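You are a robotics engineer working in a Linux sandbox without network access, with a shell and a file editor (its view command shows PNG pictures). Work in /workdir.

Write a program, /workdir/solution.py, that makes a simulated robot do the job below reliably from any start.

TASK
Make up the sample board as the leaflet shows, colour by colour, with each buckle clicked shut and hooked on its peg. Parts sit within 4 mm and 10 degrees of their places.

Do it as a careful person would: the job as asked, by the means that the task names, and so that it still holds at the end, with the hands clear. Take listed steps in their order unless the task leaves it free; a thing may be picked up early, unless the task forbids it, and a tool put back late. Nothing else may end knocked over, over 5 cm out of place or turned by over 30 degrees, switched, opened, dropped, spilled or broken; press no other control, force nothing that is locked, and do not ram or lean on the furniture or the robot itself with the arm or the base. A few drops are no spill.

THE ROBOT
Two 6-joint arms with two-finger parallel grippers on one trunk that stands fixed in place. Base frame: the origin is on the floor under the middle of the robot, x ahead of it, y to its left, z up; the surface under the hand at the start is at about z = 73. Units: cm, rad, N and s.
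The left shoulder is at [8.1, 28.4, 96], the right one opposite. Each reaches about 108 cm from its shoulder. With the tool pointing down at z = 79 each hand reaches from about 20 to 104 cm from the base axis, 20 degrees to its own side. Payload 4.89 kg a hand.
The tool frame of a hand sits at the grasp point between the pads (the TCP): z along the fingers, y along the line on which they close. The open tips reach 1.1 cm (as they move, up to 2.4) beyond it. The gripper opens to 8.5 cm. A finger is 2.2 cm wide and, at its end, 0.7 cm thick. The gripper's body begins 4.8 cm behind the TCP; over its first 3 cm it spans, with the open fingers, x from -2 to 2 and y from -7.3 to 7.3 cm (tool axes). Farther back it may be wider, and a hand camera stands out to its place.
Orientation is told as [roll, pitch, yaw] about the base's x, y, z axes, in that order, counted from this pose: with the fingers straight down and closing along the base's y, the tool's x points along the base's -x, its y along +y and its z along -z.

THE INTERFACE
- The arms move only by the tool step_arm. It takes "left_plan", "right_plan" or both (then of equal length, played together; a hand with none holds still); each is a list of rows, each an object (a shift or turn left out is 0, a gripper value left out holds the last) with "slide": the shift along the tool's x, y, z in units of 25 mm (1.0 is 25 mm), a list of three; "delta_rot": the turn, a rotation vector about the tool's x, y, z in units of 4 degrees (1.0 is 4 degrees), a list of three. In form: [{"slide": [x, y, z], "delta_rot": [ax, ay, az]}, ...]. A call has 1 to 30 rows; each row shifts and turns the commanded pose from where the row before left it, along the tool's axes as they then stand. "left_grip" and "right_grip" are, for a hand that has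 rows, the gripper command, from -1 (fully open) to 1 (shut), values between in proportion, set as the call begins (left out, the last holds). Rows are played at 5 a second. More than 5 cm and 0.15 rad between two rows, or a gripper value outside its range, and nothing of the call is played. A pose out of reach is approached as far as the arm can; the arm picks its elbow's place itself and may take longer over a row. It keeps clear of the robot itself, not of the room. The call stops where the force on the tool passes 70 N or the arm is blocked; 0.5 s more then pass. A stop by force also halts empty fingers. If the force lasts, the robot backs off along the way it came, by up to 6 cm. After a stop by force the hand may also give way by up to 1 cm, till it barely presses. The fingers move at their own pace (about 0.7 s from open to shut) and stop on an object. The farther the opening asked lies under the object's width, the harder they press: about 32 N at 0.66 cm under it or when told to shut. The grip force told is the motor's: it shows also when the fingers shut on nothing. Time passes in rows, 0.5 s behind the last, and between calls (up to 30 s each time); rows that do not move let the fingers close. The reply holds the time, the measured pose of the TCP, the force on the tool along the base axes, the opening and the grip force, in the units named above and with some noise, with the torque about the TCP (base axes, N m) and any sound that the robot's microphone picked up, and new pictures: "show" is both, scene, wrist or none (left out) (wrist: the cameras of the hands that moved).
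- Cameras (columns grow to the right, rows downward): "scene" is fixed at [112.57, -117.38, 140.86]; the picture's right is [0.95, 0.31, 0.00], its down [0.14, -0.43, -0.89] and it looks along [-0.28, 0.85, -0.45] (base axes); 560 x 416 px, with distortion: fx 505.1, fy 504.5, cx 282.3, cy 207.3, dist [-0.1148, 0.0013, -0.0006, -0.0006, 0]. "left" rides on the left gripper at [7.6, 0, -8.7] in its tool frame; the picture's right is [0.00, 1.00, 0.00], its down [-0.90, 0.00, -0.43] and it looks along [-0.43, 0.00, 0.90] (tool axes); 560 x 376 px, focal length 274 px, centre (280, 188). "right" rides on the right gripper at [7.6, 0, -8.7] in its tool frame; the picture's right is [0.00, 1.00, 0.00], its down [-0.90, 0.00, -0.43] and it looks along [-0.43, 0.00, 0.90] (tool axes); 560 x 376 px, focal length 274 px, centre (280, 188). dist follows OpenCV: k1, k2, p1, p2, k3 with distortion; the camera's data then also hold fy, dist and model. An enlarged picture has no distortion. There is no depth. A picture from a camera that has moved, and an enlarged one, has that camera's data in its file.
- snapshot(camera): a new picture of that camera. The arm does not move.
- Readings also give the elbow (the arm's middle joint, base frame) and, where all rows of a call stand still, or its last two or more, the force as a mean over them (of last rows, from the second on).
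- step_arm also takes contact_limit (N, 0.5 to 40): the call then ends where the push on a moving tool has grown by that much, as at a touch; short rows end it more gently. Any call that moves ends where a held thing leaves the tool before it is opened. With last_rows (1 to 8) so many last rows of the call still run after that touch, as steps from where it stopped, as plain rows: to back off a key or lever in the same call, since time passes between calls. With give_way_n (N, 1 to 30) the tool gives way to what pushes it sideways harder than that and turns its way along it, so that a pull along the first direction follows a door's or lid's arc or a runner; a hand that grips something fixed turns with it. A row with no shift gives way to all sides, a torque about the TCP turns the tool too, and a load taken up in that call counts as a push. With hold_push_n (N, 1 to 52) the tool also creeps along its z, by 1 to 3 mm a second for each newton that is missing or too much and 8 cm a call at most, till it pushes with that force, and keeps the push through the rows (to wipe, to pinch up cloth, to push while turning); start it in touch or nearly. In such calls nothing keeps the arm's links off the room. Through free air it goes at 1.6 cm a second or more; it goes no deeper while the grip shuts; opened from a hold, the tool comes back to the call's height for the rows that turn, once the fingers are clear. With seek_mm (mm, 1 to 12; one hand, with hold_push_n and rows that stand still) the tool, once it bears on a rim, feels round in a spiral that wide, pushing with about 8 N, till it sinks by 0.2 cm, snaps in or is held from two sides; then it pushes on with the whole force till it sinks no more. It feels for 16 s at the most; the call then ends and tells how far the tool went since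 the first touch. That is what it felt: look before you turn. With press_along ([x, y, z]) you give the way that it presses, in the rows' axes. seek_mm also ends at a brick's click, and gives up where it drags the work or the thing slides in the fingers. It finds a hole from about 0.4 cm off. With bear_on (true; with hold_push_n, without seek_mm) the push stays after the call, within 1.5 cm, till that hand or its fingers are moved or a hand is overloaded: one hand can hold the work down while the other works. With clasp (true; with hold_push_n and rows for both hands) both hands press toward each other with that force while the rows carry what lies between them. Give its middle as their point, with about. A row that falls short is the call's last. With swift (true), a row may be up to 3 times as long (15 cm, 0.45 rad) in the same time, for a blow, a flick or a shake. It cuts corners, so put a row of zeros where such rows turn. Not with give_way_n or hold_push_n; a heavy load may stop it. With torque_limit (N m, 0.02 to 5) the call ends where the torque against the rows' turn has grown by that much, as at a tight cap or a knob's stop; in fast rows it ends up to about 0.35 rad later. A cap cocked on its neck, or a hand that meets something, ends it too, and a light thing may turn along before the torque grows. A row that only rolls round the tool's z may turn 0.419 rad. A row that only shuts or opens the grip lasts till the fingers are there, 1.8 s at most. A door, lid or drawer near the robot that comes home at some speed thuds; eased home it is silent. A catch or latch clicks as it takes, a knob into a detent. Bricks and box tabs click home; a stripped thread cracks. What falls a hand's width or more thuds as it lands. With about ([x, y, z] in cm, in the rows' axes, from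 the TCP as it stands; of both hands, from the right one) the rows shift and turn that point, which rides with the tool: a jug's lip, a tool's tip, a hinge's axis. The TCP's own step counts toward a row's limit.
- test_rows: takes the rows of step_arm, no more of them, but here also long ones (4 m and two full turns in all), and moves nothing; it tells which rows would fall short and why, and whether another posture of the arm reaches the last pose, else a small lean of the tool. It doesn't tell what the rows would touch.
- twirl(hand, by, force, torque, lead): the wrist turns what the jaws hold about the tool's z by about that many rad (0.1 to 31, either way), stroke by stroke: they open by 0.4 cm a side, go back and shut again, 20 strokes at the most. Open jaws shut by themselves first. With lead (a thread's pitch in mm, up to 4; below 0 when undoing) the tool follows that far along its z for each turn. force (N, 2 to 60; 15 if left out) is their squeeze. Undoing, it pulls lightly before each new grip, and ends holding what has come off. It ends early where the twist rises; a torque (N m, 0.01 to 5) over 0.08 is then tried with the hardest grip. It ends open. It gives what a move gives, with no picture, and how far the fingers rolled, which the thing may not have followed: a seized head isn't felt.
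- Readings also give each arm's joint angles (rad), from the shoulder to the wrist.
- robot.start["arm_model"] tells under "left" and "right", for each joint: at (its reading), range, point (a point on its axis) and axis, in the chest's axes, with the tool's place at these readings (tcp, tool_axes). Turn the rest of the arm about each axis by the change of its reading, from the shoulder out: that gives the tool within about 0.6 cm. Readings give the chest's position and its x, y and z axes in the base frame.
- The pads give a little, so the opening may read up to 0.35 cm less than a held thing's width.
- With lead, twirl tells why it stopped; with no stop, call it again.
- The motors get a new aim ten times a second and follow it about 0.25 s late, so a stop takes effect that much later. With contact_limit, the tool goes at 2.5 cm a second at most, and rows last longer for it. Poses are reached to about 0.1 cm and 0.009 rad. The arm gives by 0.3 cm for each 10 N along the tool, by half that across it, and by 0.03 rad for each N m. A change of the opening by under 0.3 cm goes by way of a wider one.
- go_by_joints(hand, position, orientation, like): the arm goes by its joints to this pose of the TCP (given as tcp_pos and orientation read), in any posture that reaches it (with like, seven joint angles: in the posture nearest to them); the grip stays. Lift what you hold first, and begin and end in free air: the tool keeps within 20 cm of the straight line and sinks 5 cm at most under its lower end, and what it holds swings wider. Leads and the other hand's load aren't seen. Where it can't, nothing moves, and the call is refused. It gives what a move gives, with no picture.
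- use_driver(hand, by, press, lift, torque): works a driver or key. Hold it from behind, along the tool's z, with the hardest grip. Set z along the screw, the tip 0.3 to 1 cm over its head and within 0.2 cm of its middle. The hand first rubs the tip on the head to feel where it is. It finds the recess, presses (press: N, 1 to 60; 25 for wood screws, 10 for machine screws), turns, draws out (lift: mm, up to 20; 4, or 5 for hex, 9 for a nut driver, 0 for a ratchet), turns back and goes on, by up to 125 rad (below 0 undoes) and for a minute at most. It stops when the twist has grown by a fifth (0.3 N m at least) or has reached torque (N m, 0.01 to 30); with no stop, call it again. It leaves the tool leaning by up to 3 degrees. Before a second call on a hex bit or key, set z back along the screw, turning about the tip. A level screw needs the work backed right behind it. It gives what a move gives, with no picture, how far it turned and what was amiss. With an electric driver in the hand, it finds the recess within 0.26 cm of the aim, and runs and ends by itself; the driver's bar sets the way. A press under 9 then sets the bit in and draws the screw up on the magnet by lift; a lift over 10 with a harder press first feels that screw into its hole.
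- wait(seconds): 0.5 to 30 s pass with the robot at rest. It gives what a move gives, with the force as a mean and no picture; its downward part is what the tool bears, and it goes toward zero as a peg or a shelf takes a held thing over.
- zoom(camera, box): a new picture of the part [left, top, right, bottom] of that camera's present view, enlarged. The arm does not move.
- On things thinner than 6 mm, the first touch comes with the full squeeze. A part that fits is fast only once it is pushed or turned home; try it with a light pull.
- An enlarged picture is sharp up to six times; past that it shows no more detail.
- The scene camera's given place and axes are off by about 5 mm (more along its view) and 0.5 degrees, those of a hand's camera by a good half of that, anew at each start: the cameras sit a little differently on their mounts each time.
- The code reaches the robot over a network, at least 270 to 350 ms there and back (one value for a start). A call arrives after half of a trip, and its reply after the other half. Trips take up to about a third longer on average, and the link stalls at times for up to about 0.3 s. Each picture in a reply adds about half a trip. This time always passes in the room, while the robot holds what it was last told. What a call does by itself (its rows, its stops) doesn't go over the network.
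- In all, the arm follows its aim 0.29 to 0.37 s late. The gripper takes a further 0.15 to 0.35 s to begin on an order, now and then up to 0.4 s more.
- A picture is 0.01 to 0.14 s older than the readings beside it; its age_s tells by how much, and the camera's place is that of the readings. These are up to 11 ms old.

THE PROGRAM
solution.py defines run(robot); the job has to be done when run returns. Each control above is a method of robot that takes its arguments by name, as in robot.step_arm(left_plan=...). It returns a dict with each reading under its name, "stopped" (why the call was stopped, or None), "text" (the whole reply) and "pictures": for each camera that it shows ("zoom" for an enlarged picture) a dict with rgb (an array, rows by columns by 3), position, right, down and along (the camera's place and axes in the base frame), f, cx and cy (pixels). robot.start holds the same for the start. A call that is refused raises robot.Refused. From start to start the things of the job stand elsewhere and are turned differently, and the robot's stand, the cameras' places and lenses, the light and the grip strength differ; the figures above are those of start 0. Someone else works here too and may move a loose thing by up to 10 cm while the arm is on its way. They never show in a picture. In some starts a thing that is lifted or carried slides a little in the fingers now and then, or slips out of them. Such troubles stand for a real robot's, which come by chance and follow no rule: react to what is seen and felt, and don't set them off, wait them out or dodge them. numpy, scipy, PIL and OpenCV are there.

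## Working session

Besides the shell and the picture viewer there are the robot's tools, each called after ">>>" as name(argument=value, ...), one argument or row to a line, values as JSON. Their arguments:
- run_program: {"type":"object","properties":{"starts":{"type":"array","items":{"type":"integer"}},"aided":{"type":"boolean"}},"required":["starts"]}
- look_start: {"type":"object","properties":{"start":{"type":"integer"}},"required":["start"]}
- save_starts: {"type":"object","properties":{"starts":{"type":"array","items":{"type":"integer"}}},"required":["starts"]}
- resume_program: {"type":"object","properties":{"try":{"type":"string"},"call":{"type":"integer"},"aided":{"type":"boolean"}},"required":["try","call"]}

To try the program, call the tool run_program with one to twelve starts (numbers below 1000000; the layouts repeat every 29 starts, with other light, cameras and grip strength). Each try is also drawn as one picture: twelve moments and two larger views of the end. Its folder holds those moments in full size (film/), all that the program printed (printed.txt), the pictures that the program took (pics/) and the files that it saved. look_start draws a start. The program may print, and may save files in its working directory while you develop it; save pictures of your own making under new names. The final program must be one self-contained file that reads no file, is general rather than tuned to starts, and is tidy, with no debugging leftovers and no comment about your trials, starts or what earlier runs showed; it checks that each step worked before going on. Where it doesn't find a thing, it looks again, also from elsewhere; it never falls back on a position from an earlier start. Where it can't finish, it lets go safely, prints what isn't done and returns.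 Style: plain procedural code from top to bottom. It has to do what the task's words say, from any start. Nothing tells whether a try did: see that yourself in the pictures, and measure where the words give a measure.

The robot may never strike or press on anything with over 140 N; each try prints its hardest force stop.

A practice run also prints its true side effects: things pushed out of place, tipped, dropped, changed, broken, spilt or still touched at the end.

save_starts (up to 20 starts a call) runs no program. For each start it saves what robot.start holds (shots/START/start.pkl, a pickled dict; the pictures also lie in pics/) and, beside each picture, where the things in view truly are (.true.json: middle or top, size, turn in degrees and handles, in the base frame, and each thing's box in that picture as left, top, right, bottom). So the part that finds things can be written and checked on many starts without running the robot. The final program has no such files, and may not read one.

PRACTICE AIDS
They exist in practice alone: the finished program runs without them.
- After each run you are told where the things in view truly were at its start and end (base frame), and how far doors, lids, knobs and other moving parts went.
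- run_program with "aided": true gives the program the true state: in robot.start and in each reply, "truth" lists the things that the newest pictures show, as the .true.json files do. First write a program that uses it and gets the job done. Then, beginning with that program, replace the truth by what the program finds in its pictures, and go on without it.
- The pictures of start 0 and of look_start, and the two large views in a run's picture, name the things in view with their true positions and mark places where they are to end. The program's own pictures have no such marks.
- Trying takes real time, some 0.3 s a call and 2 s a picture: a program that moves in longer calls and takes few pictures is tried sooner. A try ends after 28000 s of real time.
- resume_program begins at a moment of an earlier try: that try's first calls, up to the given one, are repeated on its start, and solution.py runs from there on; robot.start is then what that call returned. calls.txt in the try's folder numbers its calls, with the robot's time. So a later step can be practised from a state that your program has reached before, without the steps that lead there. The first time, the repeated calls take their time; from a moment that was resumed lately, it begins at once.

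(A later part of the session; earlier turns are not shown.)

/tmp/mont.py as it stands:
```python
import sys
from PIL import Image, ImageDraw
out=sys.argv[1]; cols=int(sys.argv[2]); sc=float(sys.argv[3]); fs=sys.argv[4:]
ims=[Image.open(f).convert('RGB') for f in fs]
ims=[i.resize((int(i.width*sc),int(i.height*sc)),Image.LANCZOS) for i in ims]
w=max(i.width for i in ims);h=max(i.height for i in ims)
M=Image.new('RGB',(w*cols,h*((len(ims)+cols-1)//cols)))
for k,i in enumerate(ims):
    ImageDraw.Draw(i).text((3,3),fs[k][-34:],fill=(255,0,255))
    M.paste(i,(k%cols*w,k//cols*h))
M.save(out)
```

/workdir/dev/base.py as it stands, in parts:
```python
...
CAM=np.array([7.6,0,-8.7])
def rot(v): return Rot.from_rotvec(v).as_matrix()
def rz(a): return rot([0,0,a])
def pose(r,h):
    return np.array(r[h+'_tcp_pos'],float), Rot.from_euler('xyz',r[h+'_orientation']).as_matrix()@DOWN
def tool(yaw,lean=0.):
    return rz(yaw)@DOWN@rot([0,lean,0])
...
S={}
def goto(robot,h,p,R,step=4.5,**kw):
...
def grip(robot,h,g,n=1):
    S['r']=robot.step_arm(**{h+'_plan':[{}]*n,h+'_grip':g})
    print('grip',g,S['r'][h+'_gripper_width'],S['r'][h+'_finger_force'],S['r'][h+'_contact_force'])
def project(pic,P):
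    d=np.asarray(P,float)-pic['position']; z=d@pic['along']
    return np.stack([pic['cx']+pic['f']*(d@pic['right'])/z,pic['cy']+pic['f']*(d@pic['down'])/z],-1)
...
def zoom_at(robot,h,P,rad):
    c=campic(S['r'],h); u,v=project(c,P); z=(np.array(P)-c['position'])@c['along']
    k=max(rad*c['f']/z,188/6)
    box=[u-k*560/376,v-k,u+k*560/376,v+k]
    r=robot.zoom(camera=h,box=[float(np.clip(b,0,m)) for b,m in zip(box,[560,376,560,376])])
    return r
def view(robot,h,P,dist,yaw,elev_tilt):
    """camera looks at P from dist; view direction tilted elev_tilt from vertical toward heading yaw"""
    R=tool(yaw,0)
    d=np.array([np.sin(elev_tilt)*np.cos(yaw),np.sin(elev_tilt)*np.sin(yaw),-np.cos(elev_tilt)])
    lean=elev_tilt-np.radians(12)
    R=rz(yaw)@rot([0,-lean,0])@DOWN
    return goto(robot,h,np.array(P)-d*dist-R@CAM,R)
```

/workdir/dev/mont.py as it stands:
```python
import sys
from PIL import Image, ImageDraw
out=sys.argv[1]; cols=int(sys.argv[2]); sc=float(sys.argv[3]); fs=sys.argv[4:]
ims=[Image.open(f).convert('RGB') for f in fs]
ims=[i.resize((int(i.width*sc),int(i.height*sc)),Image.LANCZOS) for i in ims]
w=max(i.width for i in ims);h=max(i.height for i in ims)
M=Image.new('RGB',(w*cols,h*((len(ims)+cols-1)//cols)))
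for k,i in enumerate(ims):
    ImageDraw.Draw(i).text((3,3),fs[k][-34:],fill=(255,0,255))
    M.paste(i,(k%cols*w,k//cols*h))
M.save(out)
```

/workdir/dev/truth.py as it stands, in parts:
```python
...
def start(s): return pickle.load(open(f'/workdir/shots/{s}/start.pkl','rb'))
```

View /tmp/a.png

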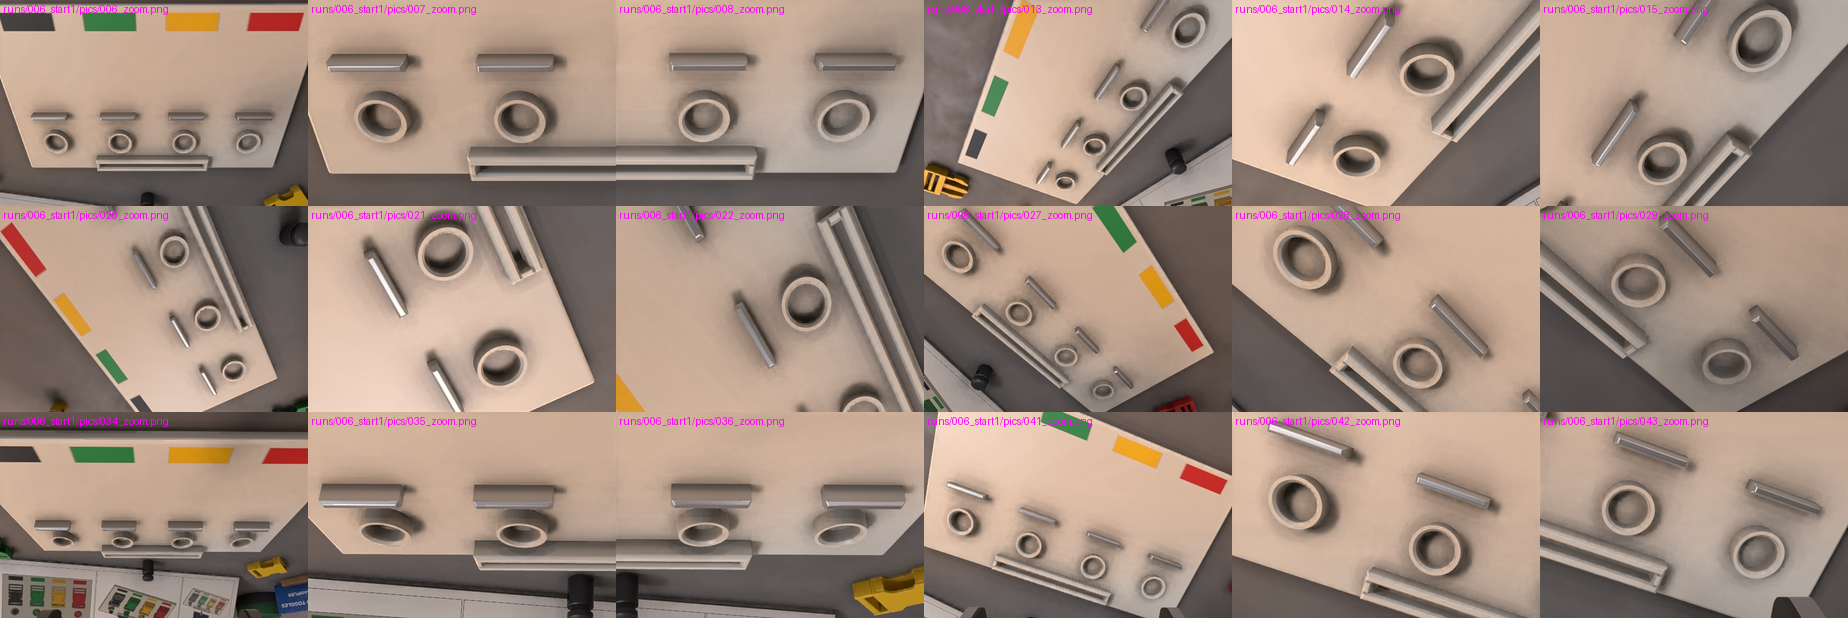

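```bash
cd /workdir; cat > dev/util.py <<'E'
import numpy as np, cv2, json, pickle, glob
from PIL import Image
from scipy.spatial.transform import Rotation as Rot
np.set_printoptions(precision=3,suppress=True,linewidth=200)
def load(f):
    f=f.replace('.png','')
    p={k:(np.array(v) if isinstance(v,list) else v) for k,v in json.load(open(f+'.json')).items()}
    p['rgb']=np.array(Image.open(f+'.png').convert('RGB')); return p
def proj(pic,P):
    d=np.asarray(P,float)-pic['position']; z=d@pic['along']
    x=(d@pic['right'])/z; y=(d@pic['down'])/z
    if 'dist' in pic:
        k=pic['dist']; r=x*x+y*y; s=1+k[0]*r+k[1]*r*r; x,y=x*s,y*s
    return np.stack([pic['cx']+pic['f']*x,pic['cy']+pic.get('fy',pic['f'])*y],-1)
def ortho(pic,c,yaw,z,hx,hy,ppc,grid=1):
    xs=np.arange(-hx*ppc,hx*ppc+1)/ppc; ys=-np.arange(-hy*ppc,hy*ppc+1)/ppc
    X,Y=np.meshgrid(xs,ys); a=np.radians(yaw)
    P=np.stack([c[0]+X*np.cos(a)-Y*np.sin(a),c[1]+X*np.sin(a)+Y*np.cos(a),z+0*X],-1)
    uv=(proj(pic,P)-.5).astype('f4')
    im=cv2.remap(pic['rgb'],uv[...,0],uv[...,1],cv2.INTER_CUBIC)
    if grid:
        o=im.copy()
        for x in np.arange(-int(hx/grid),int(hx/grid)+1)*grid:
            u=int(round((x+hx)*ppc)); cv2.line(o,(u,0),(u,im.shape[0]),(0,255,255),1); cv2.putText(im,'%g'%x,(u+1,10),0,.35,(0,0,255))
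        for y in np.arange(-int(hy/grid),int(hy/grid)+1)*grid:
            v=int(round((hy-y)*ppc)); cv2.line(o,(0,v),(im.shape[1],v),(0,255,255),1); cv2.putText(im,'%g'%y,(0,v-1),0,.35,(0,0,255))
        im=cv2.addWeighted(im,.75,o,.25,0)
    return im
def save(im,f='/tmp/a.png'): Image.fromarray(im).save(f)
def tile(ims,cols):
    h=max(i.shape[0] for i in ims); w=max(i.shape[1] for i in ims)
    M=np.zeros((h*((len(ims)+cols-1)//cols),w*cols,3),'u1')
    for k,i in enumerate(ims): M[k//cols*h:k//cols*h+i.shape[0],k%cols*w:k%cols*w+i.shape[1]]=i
    return M
E
python3 - <<'E'
import sys; sys.path.insert(0,'/workdir/dev')
from util import *
d='/workdir/runs/005_start4/pics/'
a=ortho(load(d+'002_zoom'),[64.4,-1.0],-59,74.3,3.5,3.7,80,.5)
b=ortho(load(d+'011_zoom'),[76.7,7.0],-56,74.3,3.5,3.7,80,.5)
c=ortho(load(d+'021_zoom'),[83.3,-15.5],-37,74.0,16,9.5,36,1)
top=tile([a,b],2)
save(tile([top,c],1))
E
```

```text
(no output)
```

View /tmp/a.png

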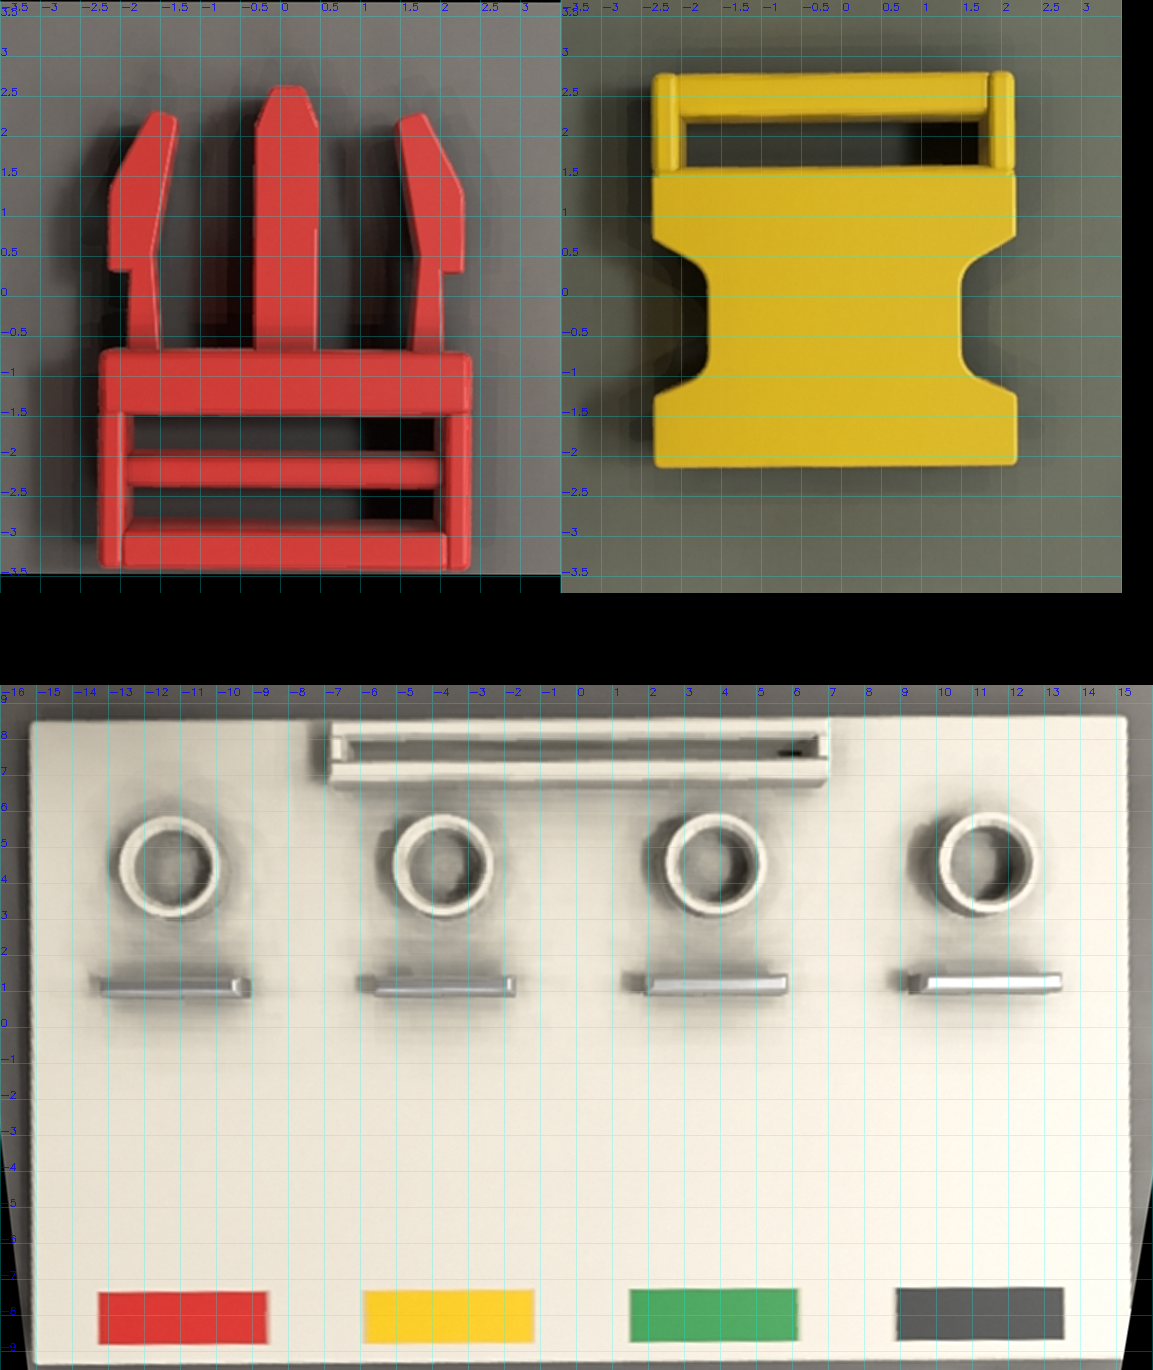

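```bash
cd /workdir; cat > dev/fitboard.py <<'E'
import sys; sys.path.insert(0,'/workdir/dev')
from util import *
from base import pose,rot,rz,CAM
from scipy.optimize import least_squares
from scipy.ndimage import map_coordinates
D=pickle.load(open('/workdir/runs/006_start1/board.pkl','rb'))
par=dict(top=.8,hx=15,hy=8.8,pitch=7.3,pw=2.3,py0=-8.3,py1=-6.9,cy=4.7,ch=.9,ri=1.05,ro=1.35,gy=1.45,gw=1.7,gt=.2,gh=1.3,sy=7.9,sw=6.6,st=.7,sh=1.6,si=.3,siw=6.2)
names=list(par)
def seg(a,b,n): 
    t=(np.arange(n)+.5)/n*.8+.1; a=np.array(a,float);b=np.array(b,float)
    return a+(b-a)*t[:,None], np.tile((b-a)/np.linalg.norm(b-a),(n,1))
def rect(x0,x1,y0,y1,z,n,m):
    c=[(x0,y0,z),(x1,y0,z),(x1,y1,z),(x0,y1,z)]
    return [seg(c[i],c[(i+1)%4],(n,m)[i%2]) for i in range(4)]
def circ(x,y,r,z,n=24):
    a=np.arange(n)*2*np.pi/n
    return np.c_[x+r*np.cos(a),y+r*np.sin(a),z+0*a],np.c_[-np.sin(a),np.cos(a),0*a]
def model(p):
    E=[];K=[]
    def add(es,k,s):
        for e in es: E.append(e);K.extend([(k,s)]*len(e[0]))
    add(rect(-p['hx'],p['hx'],-p['hy'],p['hy'],p['top'],30,20),0,1)
    for i in range(4):
        x=(i-1.5)*p['pitch']
        add(rect(x-p['pw'],x+p['pw'],p['py0'],p['py1'],p['top'],10,5),1,-1)
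        add([circ(x,p['cy'],p['ro'],p['top']+p['ch'])],2,1)
        add([circ(x,p['cy'],p['ri'],p['top']+p['ch'])],3,-1)
    return np.vstack([e[0] for e in E]),np.vstack([e[1] for e in E]),np.array(K)
def cam(r,pic,m):
    p,R=pose(r,'right'); q=dict(pic)
    Q=R@rot(m[3:])@R.T
    q['position']=pic['position']+R@m[:3]
    for k in('right','down','along'): q[k]=Q@pic[k]
    return q
free=['top','pitch','pw','py0','py1','cy','ch','ri','ro']
def unpack(x):
    p=dict(par); p.update(zip(free,x[10:])); return p
def world(x,P): return P@rz(x[2]).T+[x[0],x[1],73]
x=np.r_[78.3,-13.7,np.radians(-34),np.zeros(6),0,[par[k] for k in free]]
def pj(x,r,pic,P):
    c=cam(r,pic,x[3:9]); c['f']=c['f']*(1+x[9]); return proj(c,world(x,P))
if __name__=='__main__':
  for it,rng in enumerate((.7,.4,.3,.2,.15,.1,.08,.08)):
    P,T,K=model(unpack(x)); obs=[]
    for r,pic in D:
        g=cv2.GaussianBlur(pic['rgb'][...,2].astype('f4'),(0,0),1.0)
        uv=pj(x,r,pic,P); t=pj(x,r,pic,P+T*.01)-uv; t/=np.linalg.norm(t,axis=1)[:,None]; n=np.c_[t[:,1],-t[:,0]]
        ppc=pic['f']/28; L=int(rng*ppc)+2; s=np.arange(-L,L+1)
        ok=(uv>L+2).all(1)&(uv<np.array([560,376])-L-2).all(1)
        if it<2: ok&=K[:,0]<2
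        q=uv[:,None]+n[:,None]*s[None,:,None]-.5
        v=map_coordinates(g,[q[...,1],q[...,0]],order=1)
        gr=np.gradient(v,axis=1)*K[:,1:2]
        j=np.argmax(gr[:,1:-1],1)+1; i=np.arange(len(j)); a,b,c=gr[i,j-1],gr[i,j],gr[i,j+1]
        ok&=(b>3)&(b>=a)&(b>=c); o=s[j]+.5*(a-c)/np.minimum(a-2*b+c,-1e-6)
        obs.append((ok,uv+n*o[:,None],n))
    def res(x):
        P,T,K=model(unpack(x))
        return np.concatenate([((pj(x,r,pic,P)-o)*n).sum(1)[ok]*np.where(K[ok,0]==0,.3,1) for (r,pic),(ok,o,n) in zip(D,obs)]+[[x[9]*1e5]])
    sol=least_squares(res,x,loss='cauchy',f_scale=max(.5,rng*4),x_scale='jac'); x=sol.x
    print(it,len(sol.fun),np.median(abs(sol.fun)),x[:10],{k:round(float(v),3) for k,v in zip(free,x[10:])})
  for (r,pic),(ok,o,n) in zip(D,obs):
    e=((pj(x,r,pic,P)-o)*n).sum(1); print([ (round(float(np.median(abs(e[ok&(K[:,0]==k)]))),2) if (ok&(K[:,0]==k)).any() else None) for k in range(4)],end=' ')
  pickle.dump(x,open('/tmp/xb.pkl','wb'))
  ims=[]
  for k in (1,4,8,13,16,10):
    r,pic=D[k]; c=cam(r,pic,x[3:9]); ims.append(c)
  pickle.dump([cam(r,pic,x[3:9]) for r,pic in D],open('/tmp/cams.pkl','wb'))
E
python3 dev/fitboard.py
```

```text
0 1141 0.23219419886759796 [ 78.195 -13.837  -0.589  -0.21    0.147   0.256  -0.003   0.002  -0.002  -0.   ] {'top': 1.217, 'pitch': 7.266, 'pw': 2.306, 'py0': -8.202, 'py1': -6.76, 'cy': 4.7, 'ch': 0.9, 'ri': 1.05, 'ro': 1.35}
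1 1134 0.19508716552175998 [ 78.23  -13.788  -0.589  -0.245   0.138   0.299  -0.003   0.002  -0.002  -0.   ] {'top': 1.227, 'pitch': 7.252, 'pw': 2.3, 'py0': -8.245, 'py1': -6.805, 'cy': 4.7, 'ch': 0.9, 'ri': 1.05, 'ro': 1.35}
2 3309 0.5396907642173153 [ 78.24  -13.785  -0.59   -0.229   0.163   0.352  -0.002   0.001  -0.002  -0.   ] {'top': 1.226, 'pitch': 7.233, 'pw': 2.295, 'py0': -8.239, 'py1': -6.802, 'cy': 4.624, 'ch': 0.817, 'ri': 1.019, 'ro': 1.33}
3 3230 0.3822360690604919 [ 78.235 -13.793  -0.588  -0.195   0.155   0.34   -0.002   0.001  -0.003  -0.   ] {'top': 1.211, 'pitch': 7.243, 'pw': 2.298, 'py0': -8.24, 'py1': -6.801, 'cy': 4.643, 'ch': 0.849, 'ri': 1.069, 'ro': 1.333}
4 3230 0.3457957863759241 [ 78.233 -13.794  -0.588  -0.196   0.153   0.331  -0.002   0.001  -0.003  -0.   ] {'top': 1.211, 'pitch': 7.246, 'pw': 2.299, 'py0': -8.241, 'py1': -6.802, 'cy': 4.648, 'ch': 0.853, 'ri': 1.082, 'ro': 1.334}
5 2953 0.26913019128980603 [ 78.233 -13.792  -0.588  -0.201   0.156   0.322  -0.002   0.001  -0.003  -0.   ] {'top': 1.212, 'pitch': 7.249, 'pw': 2.3, 'py0': -8.245, 'py1': -6.806, 'cy': 4.652, 'ch': 0.858, 'ri': 1.105, 'ro': 1.334}
6 2845 0.24392707287607884 [ 78.232 -13.792  -0.588  -0.2     0.156   0.323  -0.002   0.001  -0.003  -0.   ] {'top': 1.211, 'pitch': 7.25, 'pw': 2.3, 'py0': -8.245, 'py1': -6.805, 'cy': 4.654, 'ch': 0.859, 'ri': 1.115, 'ro': 1.334}
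7 2841 0.24118662019230902 [ 78.232 -13.792  -0.588  -0.2     0.156   0.324  -0.002   0.001  -0.004  -0.   ] {'top': 1.211, 'pitch': 7.25, 'pw': 2.3, 'py0': -8.245, 'py1': -6.805, 'cy': 4.654, 'ch': 0.86, 'ri': 1.118, 'ro': 1.334}
[0.6, 0.08, 0.22, 0.35] [1.92, None, 0.87, 0.58] [2.06, None, 0.45, 0.62] [0.2, 0.14, 0.18, 0.38] [0.52, None, 0.39, 1.07] [1.35, None, 0.21, 1.01] [0.76, 0.18, 0.17, 0.19] [1.25, None, 0.18, 0.83] [1.29, 0.14, 0.26, 0.9] [0.22, 0.23, 0.15, 0.36] [0.91, None, 0.19, 1.2] [1.26, None, 0.41, 0.37] [1.01, 0.1, 0.32, 0.51] [1.96, None, 0.28, 0.19] [2.31, None, 0.22, 0.52] [0.18, 0.33, 0.11, 0.29] [0.24, None, 0.1, 1.23] [0.28, None, 0.28, 0.83] 
```

```bash
cd /workdir; python3 - <<'E'
import sys; sys.path.insert(0,'/workdir/dev')
from util import *
from base import rz
C=pickle.load(open('/tmp/cams.pkl','rb')); x=pickle.load(open('/tmp/xb.pkl','rb'))
def W(p): return rz(x[2])@np.array(p,float)+[x[0],x[1],73]
yaw=np.degrees(x[2])
ims=[]
def plane(c,o,ex,ey,hx,hy,ppc,grid=.2):
    xs=np.arange(-hx*ppc,hx*ppc+1)/ppc; ys=-np.arange(-hy*ppc,hy*ppc+1)/ppc
    X,Y=np.meshgrid(xs,ys)
    P=W(o)+X[...,None]*(rz(x[2])@ex)+Y[...,None]*(rz(x[2])@ey)
    uv=(proj(c,P)-.5).astype('f4'); im=cv2.remap(c['rgb'],uv[...,0],uv[...,1],cv2.INTER_CUBIC); o2=im.copy()
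    for g in np.arange(-15,16)*grid:
        col=(0,0,255) if abs(g-round(g))<.01 else (0,255,255)
        cv2.line(o2,(int(round((g+hx)*ppc)),0),(int(round((g+hx)*ppc)),999),col); cv2.line(o2,(0,int(round((hy-g)*ppc))),(999,int(round((hy-g)*ppc))),col)
    return cv2.addWeighted(im,.8,o2,.2,0)
X,Y,Z=np.eye(3)
for k in (16,7,4): ims.append(plane(C[k],[3.625,1.5,2.4],X,Y,2.4,1.2,110))
for k in (13,1): ims.append(plane(C[k],[3.625,1.3,2.0],X,Z,2.4,1.2,110))
ims.append(plane(C[4],[10.875-1.75,1.5,2.0],Y,Z,2.4,1.2,110))
for k in (16,7,1): ims.append(plane(C[k],[5,7.8,2.4],X,Y,2.4,1.2,110))
for k in (17,11,2): ims.append(plane(C[k],[-5,7.8,2.4],X,Y,2.4,1.2,110))
save(tile(ims,3))
E
```

```text
(no output)
```

View /tmp/a.png

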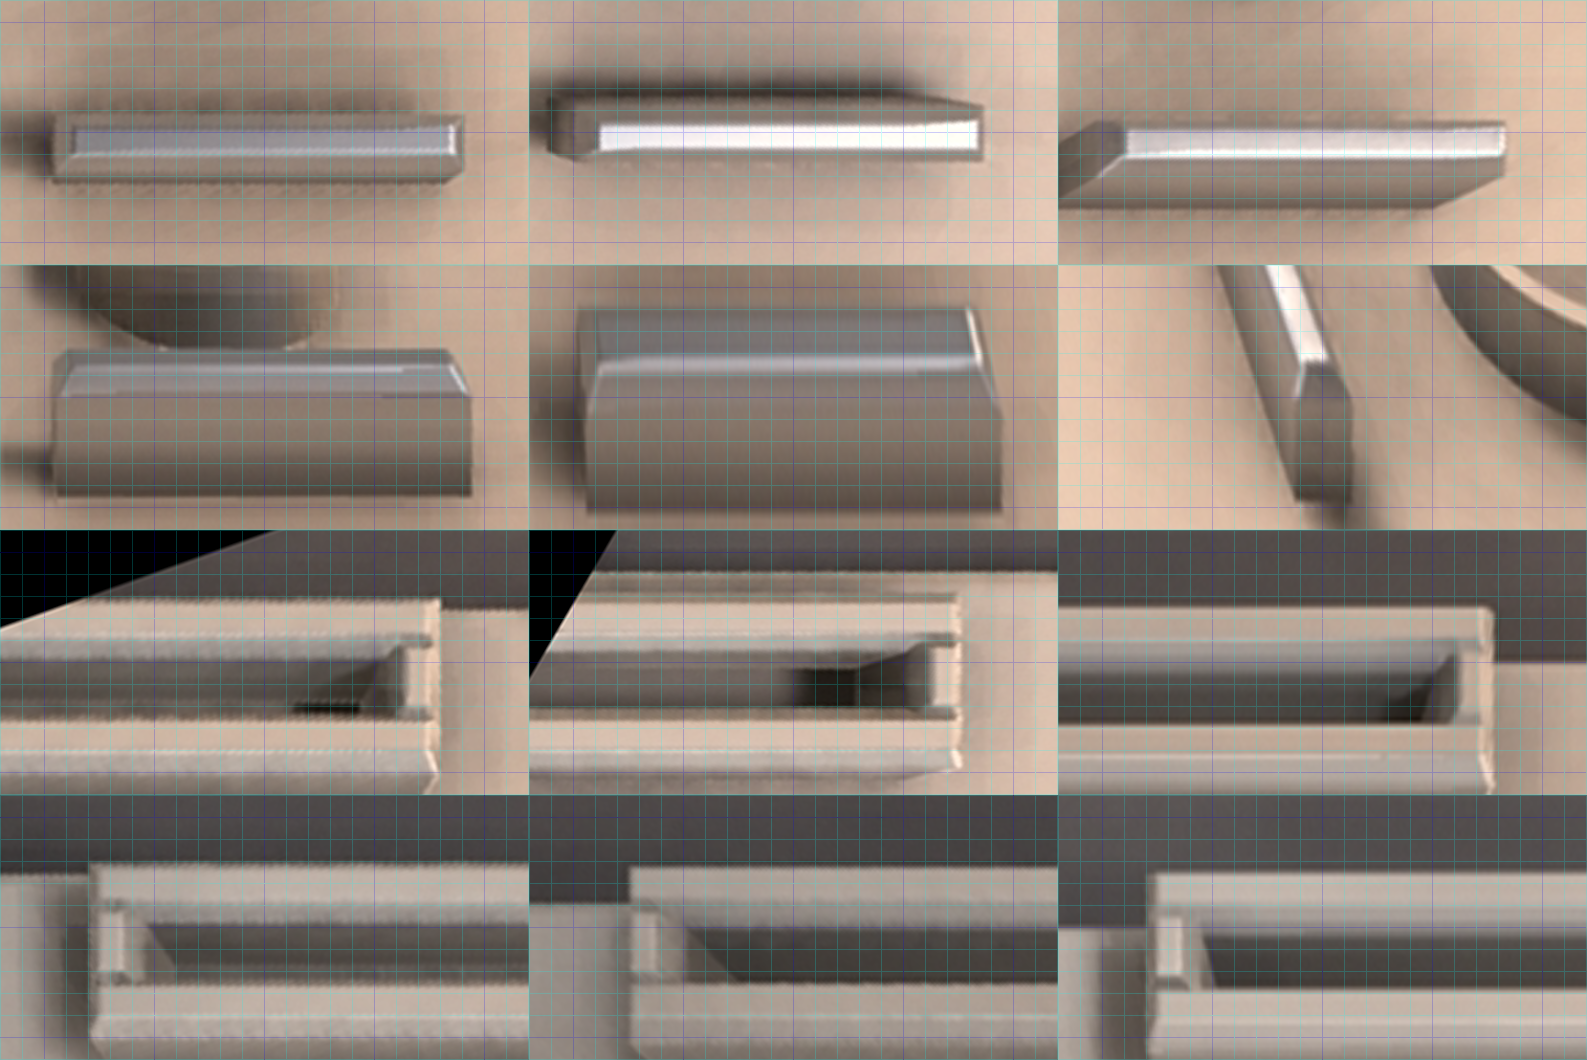

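```bash
cd /workdir; cat dev/base.py > solution.py; cat >> solution.py <<'E'
def extra(r):
    return [l for l in r['text'].split('\n') if not l.startswith(('left_','right_','chest','clock','right joints','left joints'))]
def fine(robot,h,p,R,n=3):
    for k in range(n):
        goto(robot,h,p,R)
def run(robot):
    S['r']=robot.start
    T={t['name']:t for t in robot.start['truth']}
    d=np.radians
    B=np.array([78.232,-13.792,73]); by=-0.588; RB=rz(by)
    h='right'
    goto(robot,'left',[40,55,105],tool(0))
    goto(robot,h,[70,-15,90],tool(0))
    for size in (0.02,0.1,0.5,2):
        out=[]
        for k in range(6):
            p0,R0=pose(S['r'],h); v=np.array([0,0,size*(-1)**k])
            S['r']=robot.step_arm(right_plan=[{'slide':(v/2.5).tolist()}]+[{}]*2)
            p1,R1=pose(S['r'],h); out.append(np.r_[p1-[70,-15,90]+[0,0,size*(k%2==0)],100*Rot.from_matrix(R1@tool(0).T).as_rotvec()])
        print(size); print(np.array(out))
    t=T['yellow buckle socket']; P=np.array(t['centre']); R=tool(d(t['yaw']+90))
    goto(robot,h,P+[0,0,8],R); grip(robot,h,-0.45)
    goto(robot,h,[P[0],P[1],77],R); goto(robot,h,[P[0],P[1],75.4],R); grip(robot,h,1)
    dz=pose(S['r'],h)[0]-[P[0],P[1],73]; dz=rz(-d(t['yaw']))@dz; dz[0]=0; print(dz)
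    goto(robot,h,[P[0],P[1],82],R); robot.snapshot(camera=h)
    Q=B+RB@(np.array([-3.625,-0.15,1.2])+dz); R=tool(by+np.pi/2)
    goto(robot,h,Q+[0,0,5],R); fine(robot,h,Q+[0,0,1.6],R,2); robot.snapshot(camera=h)
    r=goto(robot,h,Q+[0,0,-.2],R,step=.2,contact_limit=5); print(extra(r))
    grip(robot,h,-0.4); goto(robot,h,Q+[0,0,8],R); zoom_at(robot,h,Q-dz,6)
    t=T['yellow buckle clip']; P=np.array(t['centre'])+rz(d(t['yaw']))@[0,-1.7,0]; R=tool(d(t['yaw']+90))
    goto(robot,h,P+[0,0,8],R); grip(robot,h,-0.45)
    goto(robot,h,[P[0],P[1],77],R); goto(robot,h,[P[0],P[1],75.4],R); grip(robot,h,1)
    dz=pose(S['r'],h)[0]-[P[0],P[1],73]; dz=rz(-d(t['yaw']))@dz; dz[0]=0; print(dz)
    goto(robot,h,[P[0],P[1],82],R); robot.snapshot(camera=h)
    Q=B+RB@(np.array([-3.625,-2.65-3.2-1.5-.4,1.2])+dz); R=tool(by+np.pi/2)
    goto(robot,h,Q+[0,0,5],R); fine(robot,h,Q+[0,0,.05],R,2); robot.snapshot(camera=h)
    for k in range(18):
        r=S['r']=robot.step_arm(right_plan=[{'slide':[-0.1,0,0]}]+[{}]*3)
        print(k,RB.T@(pose(r,h)[0]-Q),RB.T@r['right_contact_force'],extra(r))
    robot.snapshot(camera=h)
    grip(robot,h,-0.4); goto(robot,h,Q+[0,0,8],R); zoom_at(robot,h,Q+RB@[0,5,-2],7)
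E
```

```text
(no output)
```

>>> run_program(
  starts=[1],
  aided=true,
)

```text
start 1: the program ran to its end; ended at 124 s after 74 calls; force stops 0; side effects: none; picture: runs/007_start1/film.png
truly, at the start (base frame, cm): sample board middle [78.3, -13.7, 74.2], turned -34.0 degrees; red buckle socket middle [105.1, -29.1, 73.6], turned -38.0 degrees; red cord toggle middle [98.4, -24.3, 74.7], turned 66.0 degrees; yellow buckle socket middle [71.2, 10.0, 73.6], turned -85.0 degrees; yellow cord toggle middle [73.1, -31.1, 74.7], turned 142.0 degrees; green buckle socket middle [102.2, -19.1, 73.6], turned -43.0 degrees; green cord toggle middle [56.7, -15.1, 74.7], turned 28.0 degrees; black buckle socket middle [45.1, 4.3, 73.6], turned -66.0 degrees; black cord toggle middle [87.1, -1.8, 74.7], turned -143.0 degrees; blue sign middle [65.9, 20.1, 76.5], turned 13.0 degrees; red buckle clip middle [59.5, -1.2, 73.6], turned -46.0 degrees; yellow buckle clip middle [90.2, -32.8, 73.6], turned -35.0 degrees; green buckle clip middle [50.5, -7.8, 73.6], turned -33.0 degrees; black buckle clip middle [76.7, -36.5, 73.6], turned -52.0 degrees; sign rest middle [65.9, 20.1, 73.7], turned 13.0 degrees; green webbing roll middle [77.3, 31.3, 76.7], turned 45.0 degrees
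truly, at the end (base frame, cm): sample board middle [78.7, -13.1, 74.2], turned -35.0 degrees; red buckle socket middle [105.1, -29.1, 73.6], turned -38.0 degrees; red cord toggle middle [98.4, -24.3, 74.7], turned 66.0 degrees; yellow buckle socket middle [75.7, -11.2, 74.9], turned -34.0 degrees; yellow cord toggle middle [73.1, -31.1, 74.7], turned 142.0 degrees; green buckle socket middle [102.2, -19.1, 73.6], turned -43.0 degrees; green cord toggle middle [56.7, -15.1, 74.7], turned 28.0 degrees; black buckle socket middle [45.1, 4.3, 73.6], turned -66.0 degrees; black cord toggle middle [87.1, -1.8, 74.7], turned -143.0 degrees; blue sign middle [65.9, 20.1, 76.5], turned 13.0 degrees; red buckle clip middle [59.5, -1.2, 73.6], turned -46.0 degrees; yellow buckle clip middle [74.4, -13.0, 74.9], turned -34.0 degrees; green buckle clip middle [50.5, -7.8, 73.6], turned -33.0 degrees; black buckle clip middle [76.7, -36.5, 73.6], turned -52.0 degrees; sample board leaflet middle [98.1, 4.7, 86.3], turned -45.0 degrees; sign rest middle [65.9, 20.1, 73.7], turned 13.0 degrees
hand): the force on the tool changed by as much as was asked; the commanded pose now lies on the row's line, as far along as the tool got
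goto right [ 75.013 -12.085  76.35 ] err [0.037 0.125 0.2  ] [-0.001 -0.001 -0.004] F [0.5, -0.8, 0.7] t 65.7
["stopped in row 10 (right hand): the force on the tool changed by as much as was asked; the commanded pose now lies on the row's line, as far along as the tool got"]
grip -0.4 5.97 0.0 [0.5, 0.1, 0.1]
goto right [ 75.013 -12.085  84.55 ] err [-0.203 -0.335 -0.07 ] [ 0.     0.    -0.004] F [0.1, 0.4, -0.8] t 68.9
goto right [ 89.225 -34.193  81.6  ] err [ 0.155  0.163 -0.12 ] [0.005 0.007 0.005] F [-0.1, -0.3, 0.4] t 71.7
grip -0.45 6.22 0.1 [0.2, -0.3, -0.2]
goto right [ 89.225 -34.193  77.   ] err [0.195 0.073 0.07 ] [ 0.003 -0.004  0.005] F [-0.5, 0.9, 0.2] t 75.1
goto right [ 89.225 -34.193  75.4  ] err [-0.045  0.053  0.02 ] [ 0.001  0.005 -0.004] F [0.2, -0.3, -0.3] t 76.3
grip 1 4.61 30.1 [0.7, -0.1, 0.3]
[0.    0.012 2.42 ]
goto right [ 89.225 -34.193  82.   ] err [-0.425 -0.037 -0.21 ] [-0.004 -0.001  0.002] F [0.2, -0.2, -0.6] t 80.0
goto right [ 70.923 -18.22   81.62 ] err [ 0.287 -0.18   0.06 ] [ 0.001 -0.003 -0.004] F [0.2, 0.0, 0.3] t 82.8
goto right [ 70.923 -18.22   76.67 ] err [ 0.047  0.08  -0.04 ] [0.001 0.005 0.003] F [0.1, 0.5, -1.0] t 84.3
goto right [ 70.923 -18.22   76.67 ] err [ 0.047 -0.04   0.08 ] [ 0.002 -0.004 -0.006] F [0.2, 0.0, 0.4] t 85.5
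0 [0.025 0.353 0.11 ] [-0.194  0.471 -0.1  ] []
1 [-0.094  0.658  0.11 ] [ 0.444  0.055 -0.1  ] []
2 [-0.139  0.869  0.09 ] [ 0.693 -0.499  0.7  ] []
3 [-0.086  1.169  0.1  ] [-0.305  0.638 -0.7  ] []
4 [-0.139  1.374  0.08 ] [0.    0.361 0.   ] []
5 [-0.1    1.676  0.08 ] [ 1.082 -0.361  0.2  ] []
6 [-0.13   1.884  0.1  ] [ 0.361 -0.361  0.6  ] []
7 [-0.083  2.192  0.2  ] [-1.082 -0.721  0.3  ] []
8 [-0.039  2.486  0.08 ] [ 1.054 -0.86   0.   ] []
9 [0.006 2.78  0.07 ] [ 0.693 -1.22   0.1  ] []
10 [0.011 3.024 0.07 ] [-0.86  -0.693 -0.3  ] []
11 [-0.078  3.337  0.11 ] [0.61  0.527 0.4  ] []
12 [-0.042  3.482  0.1  ] [0.361 0.361 0.3  ] []
13 [-0.083  3.634  0.11 ] [ 0.416 -4.049  0.2  ] []
14 [0.006 3.898 0.13 ] [ 0.028 -4.549  1.1  ] ['heard: snap']
15 [0.    4.122 0.13 ] [ 0.361 -4.327  1.1  ] []
16 [-0.014  4.341  0.08 ] [ 0.582 -3.938  0.2  ] []
17 [0.003 4.533 0.03 ] [-0.222 -4.715  0.8  ] []
grip -0.4 6.04 0.1 [0.3, 0.7, 0.8]
goto right [ 70.923 -18.22   84.62 ] err [-0.173  0.06  -0.07 ] [ 0.    -0.004  0.003] F [0.5, -0.2, -1.1] t 123.5
```

```bash
cd /workdir; cut -c1-160 runs/007_start1/printed.txt | head -44;  python3 dev/mont.py /tmp/a.png 4 0.8 $(ls runs/007_start1/pics/*.png | tail -n +4)
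```

```text
goto left [ 40  55 105] err [ 0.2   0.34 -0.11] [-0.004 -0.004 -0.   ] F [1.6, 0.8, 0.0] t 2.5
goto right [ 70 -15  90] err [ 0.23 -0.11 -0.05] [0. 0. 0.] F [-0.4, -0.8, 0.4] t 5.6
0.02
[[ 0.24 -0.01 -0.04  0.    0.    0.  ]
 [ 0.14 -0.03 -0.05  0.    0.    0.  ]
 [ 0.13 -0.03 -0.04  0.    0.    0.  ]
 [ 0.13 -0.03 -0.06  0.    0.    0.  ]
 [ 0.13 -0.03 -0.04  0.    0.    0.  ]
 [ 0.05 -0.02 -0.05  0.    0.    0.  ]]
0.1
[[ 0.04 -0.12 -0.07  0.    0.    0.  ]
 [ 0.04 -0.14 -0.05  0.    0.    0.  ]
 [ 0.04 -0.01  0.05  0.    0.    0.  ]
 [ 0.05 -0.01 -0.05  0.    0.    0.  ]
 [ 0.04 -0.01  0.05  0.    0.    0.  ]
 [ 0.04 -0.01 -0.05  0.    0.    0.  ]]
0.5
[[ 0.04 -0.02  0.04  0.    0.    0.  ]
 [ 0.06 -0.04  0.04  0.    0.    0.  ]
 [ 0.03 -0.04  0.01  0.    0.    0.  ]
 [ 0.03  0.04  0.02  0.    0.    0.  ]
 [ 0.13 -0.05  0.09  0.    0.    0.  ]
 [ 0.15 -0.06  0.09  0.    0.    0.  ]]
2
[[ 0.13  0.05  0.    0.    0.    0.  ]
 [ 0.13  0.04 -0.04  0.    0.    0.  ]
 [ 0.01  0.05  0.07  0.    0.    0.  ]
 [ 0.06 -0.07  0.16  0.    0.    0.  ]
 [-0.01 -0.12  0.17  0.    0.    0.  ]
 [-0.05 -0.09  0.21  0.    0.    0.  ]]
goto right [71.2 10.  81.6] err [0.32 0.26 0.  ] [-0.005 -0.     0.002] F [-0.4, 0.6, -1.4] t 48.1
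grip -0.45 6.25 0.2 [-0.3, -0.1, -0.7]
goto right [71.2 10.  77. ] err [-0.03 -0.02 -0.09] [-0.     0.002 -0.   ] F [-0.5, -0.1, -0.4] t 51.2
goto right [71.2 10.  75.4] err [-0.21 -0.08 -0.05] [ 0.    -0.005 -0.   ] F [-0.8, 0.1, -0.2] t 52.5
grip 1 4.58 30.7 [0.0, -0.6, -0.1]
[ 0.    -0.215  2.35 ]
goto right [71.2 10.  82. ] err [-0.01  0.21 -0.27] [-0.001  0.003 -0.   ] F [0.6, -0.6, -0.2] t 56.4
goto right [ 75.013 -12.085  81.55 ] err [-0.023 -0.085  0.12 ] [-0.002  0.001 -0.004] F [-0.2, -0.5, -0.4] t 59.4
goto right [ 75.013 -12.085  78.15 ] err [-0.163 -0.205  0.04 ] [ 0.006 -0.002  0.005] F [0.1, 0.3, -0.7] t 60.6
goto right [ 75.013 -12.085  78.15 ] err [ 0.097 -0.005  0.01 ] [-0.002 -0.002 -0.004] F [0.1, 0.2, 0.8] t 61.9
STOP stopped in row 10 (right hand): the force on the tool changed by as much as was asked; the commanded pose now lies on the row's line, as far along as the t
goto right [ 75.013 -12.085  76.35 ] err [0.037 0.125 0.2  ] [-0.001 -0.001 -0.004] F [0.5, -0.8, 0.7] t 65.7
["stopped in row 10 (right hand): the force on the tool changed by as much as was asked; the commanded pose now lies on the row's line, as far along as the tool
grip -0.4 5.97 0.0 [0.5, 0.1, 0.1]
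```

View /tmp/a.png

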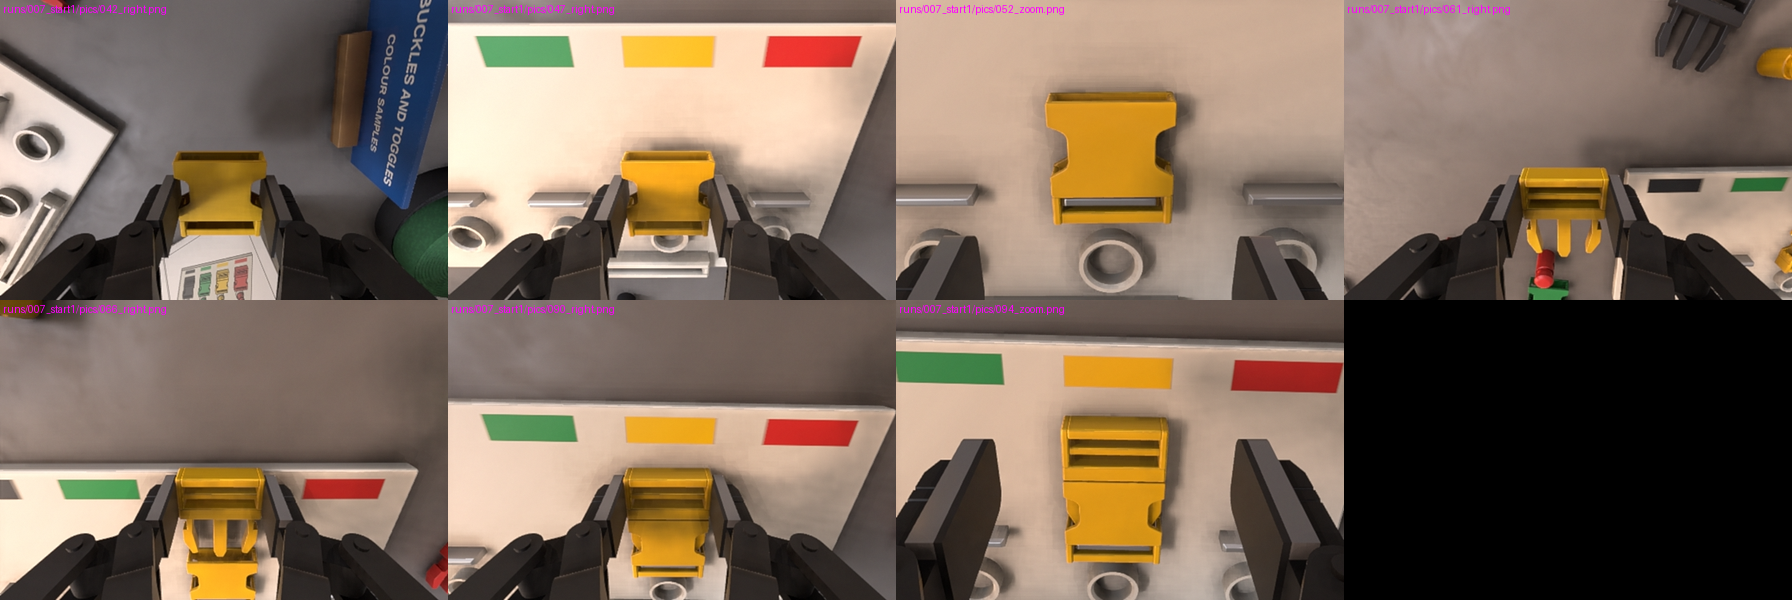

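```bash
cd /workdir; cat dev/base.py > solution.py; cat >> solution.py <<'E'
def run(robot):
    S['r']=robot.start
    T={t['name']:t for t in robot.start['truth']}
    d=np.radians
    out={}
    def shot(name,h,P,rad):
        r=S['r']=robot.step_arm(**{h+'_plan':[{}]*2})
        out.setdefault(name,[]).append((r,zoom_at(robot,h,P,rad)['pictures']['zoom']))
    h='right'
    # the left gripper seen by the right camera
    G=np.array([62,15,100.])
    goto(robot,'left',G,tool(0))
    view(robot,h,G+[0,0,10],48,d(90),d(88))
    shot('grip',h,G+[0,0,12],17)
    goto(robot,'left',G,tool(d(-90)))
    for g in (-1,-0.35,0.3):
        grip(robot,'left',g); shot('grip',h,G+[0,0,5],9)
    grip(robot,'left',-1)
    goto(robot,h,[60,-25,105],tool(0))
    goto(robot,'left',[42,42,108],tool(0))
    t=T['blue sign']; P=np.array(t['centre'])
    for yaw,el in ((103,50),(60,35),(15,30)):
        view(robot,h,P,26,d(yaw),d(el)); shot('sign',h,P,7)
    for name,key in (('red buckle clip','clip'),('yellow buckle socket','socket'),('green cord toggle','toggle')):
        t=T[name]; P=np.array(t['centre']); y=t['yaw']+90 if key!='toggle' else 30
        for yaw,el in ((y,10),(y,55),(y+70,55),(y-110,40)):
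            view(robot,h,P,22,d(yaw),d(el)); shot(key,h,P,3.8)
    goto(robot,h,[60,-15,112],tool(d(45))@rot([0,-.5,0]))
    r=robot.step_arm(right_plan=[{}]*2,show='wrist'); out['over']=[(r,r['pictures'][h])]
    for t in r['truth']:
        if 'leaflet' in t['name'] or 'roll' in t['name']: print(t)
    goto(robot,h,[42,-42,108],tool(0))
    P=np.array(T['blue sign']['centre'])
    view(robot,'left',P,26,d(-70),d(50)); shot('signback','left',P,7)
    pickle.dump(out,open('parts.pkl','wb'))
E
```

```text
(no output)
```

>>> run_program(
  starts=[1],
  aided=true,
)

```text
start 1: the program crashed; ended at 67 s after 41 calls; force stops 0; side effects: none; picture: runs/008_start1/film.png
truly, at the start (base frame, cm): sample board middle [78.3, -13.7, 74.2], turned -34.0 degrees; red buckle socket middle [105.1, -29.1, 73.6], turned -38.0 degrees; red cord toggle middle [98.4, -24.3, 74.7], turned 66.0 degrees; yellow buckle socket middle [71.2, 10.0, 73.6], turned -85.0 degrees; yellow cord toggle middle [73.1, -31.1, 74.7], turned 142.0 degrees; green buckle socket middle [102.2, -19.1, 73.6], turned -43.0 degrees; green cord toggle middle [56.7, -15.1, 74.7], turned 28.0 degrees; black buckle socket middle [45.1, 4.3, 73.6], turned -66.0 degrees; black cord toggle middle [87.1, -1.8, 74.7], turned -143.0 degrees; blue sign middle [65.9, 20.1, 76.5], turned 13.0 degrees; red buckle clip middle [59.5, -1.2, 73.6], turned -46.0 degrees; yellow buckle clip middle [90.2, -32.8, 73.6], turned -35.0 degrees; green buckle clip middle [50.5, -7.8, 73.6], turned -33.0 degrees; black buckle clip middle [76.7, -36.5, 73.6], turned -52.0 degrees; sign rest middle [65.9, 20.1, 73.7], turned 13.0 degrees; green webbing roll middle [77.3, 31.3, 76.7], turned 45.0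 degrees
truly, at the end (base frame, cm): sample board middle [78.3, -13.7, 74.2], turned -34.0 degrees; red buckle socket middle [105.1, -29.1, 73.6], turned -38.0 degrees; red cord toggle middle [98.4, -24.3, 74.7], turned 66.0 degrees; yellow buckle socket middle [71.2, 10.0, 73.6], turned -85.0 degrees; yellow cord toggle middle [73.1, -31.1, 74.7], turned 142.0 degrees; green buckle socket middle [102.2, -19.1, 73.6], turned -43.0 degrees; green cord toggle middle [56.7, -15.1, 74.7], turned 28.0 degrees; black buckle socket middle [45.1, 4.3, 73.6], turned -66.0 degrees; black cord toggle middle [87.1, -1.8, 74.7], turned -143.0 degrees; blue sign middle [65.9, 20.1, 76.5], turned 13.0 degrees; red buckle clip middle [59.5, -1.2, 73.6], turned -46.0 degrees; yellow buckle clip middle [90.2, -32.8, 73.6], turned -35.0 degrees; green buckle clip middle [50.5, -7.8, 73.6], turned -33.0 degrees; black buckle clip middle [76.7, -36.5, 73.6], turned -52.0 degrees; sign rest middle [65.9, 20.1, 73.7], turned 13.0 degrees; sample board leaflet middle [98.1, 4.7, 86.3], turned -45.0 degrees
goto left [ 62.  15. 100.] err [ 0.27  0.01 -0.09] [ 0.003  0.002 -0.   ] F [1.7, 0.5, -0.2] t 1.5
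goto right [ 62.    -22.691 116.945] err [ 0.16   0.011 -0.115] [-0.001  0.    -0.005] F [-0.1, 0.1, -0.7] t 5.3
goto left [ 62.  15. 100.] err [-0.26 -0.03  0.06] [-0.     0.002  0.002] F [-0.4, -0.1, 0.2] t 10.7
grip -1 8.52 0.1 [0.5, -0.9, -1.3]
grip -0.35 5.71 0.1 [0.0, -0.1, -0.2]
grip 0.3 2.91 0.2 [-0.1, -0.3, -0.8]
grip -1 8.53 0.0 [0.0, -0.1, -0.6]
goto right [ 60 -25 105] err [-0.04  0.04  0.19] [-0.003 -0.009 -0.   ] F [-0.3, 0.2, 0.2] t 27.5
goto left [ 42  42 108] err [ 0.12  0.21 -0.2 ] [-0.002 -0.002 -0.003] F [-0.7, 0.3, 0.4] t 31.0
goto right [67.828 11.748 91.036] err [-0.148 -0.128 -0.376] [ 0.001  0.006 -0.   ] F [-0.4, 0.1, 0.2] t 34.8
goto right [63.641 16.187 92.759] err [0.189 0.163 0.291] [-0.004  0.     0.003] F [1.0, 0.2, -0.2] t 39.0
goto right [62.922 19.302 93.091] err [-0.162 -0.112 -0.071] [-0.002  0.002 -0.004] F [0.1, -0.4, -0.1] t 43.2
goto right [61.997  1.211 86.306] err [-0.027 -0.111  0.124] [ 0.001 -0.001  0.   ] F [-0.4, 0.4, -0.1] t 47.3
goto right [54.803 -5.736 85.039] err [ 0.317 -0.004 -0.029] [-0.002  0.003  0.   ] F [-0.1, 0.7, -1.2] t 51.5
goto right [62.156 -7.165 85.039] err [-0.046 -0.035  0.061] [0.    0.    0.001] F [-0.5, 0.0, 0.4] t 56.4
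goto right [58.139  1.857 86.339] err [ 2.241 -5.167 -0.839] [-0.09   0.21  -1.822] F [0.0, 0.1, 0.5] t 61.4
goto right [74.658 10.303 86.306] err [-14.278 -13.513  -0.806] [-1.027  0.055 -2.864] F [0.5, -0.9, -0.3] t 64.7
Traceback (most recent call last):
  File "solution.py", line 78, in run
    view(robot,h,P,22,d(yaw),d(el)); shot(key,h,P,3.8)
                                     ~~~~^^^^^^^^^^^^^
  File "solution.py", line 59, in shot
    out.setdefault(name,[]).append((r,zoom_at(robot,h,P,rad)['pictures']['zoom']))
                                      ~~~~~~~^^^^^^^^^^^^^^^
  File "solution.py", line 43, in zoom_at
    r=robot.zoom(camera=h,box=[float(np.clip(b,0,m)) for b,m in zip(box,[560,376,560,376])])
Refused: the box must be [left, top, right, bottom]
```

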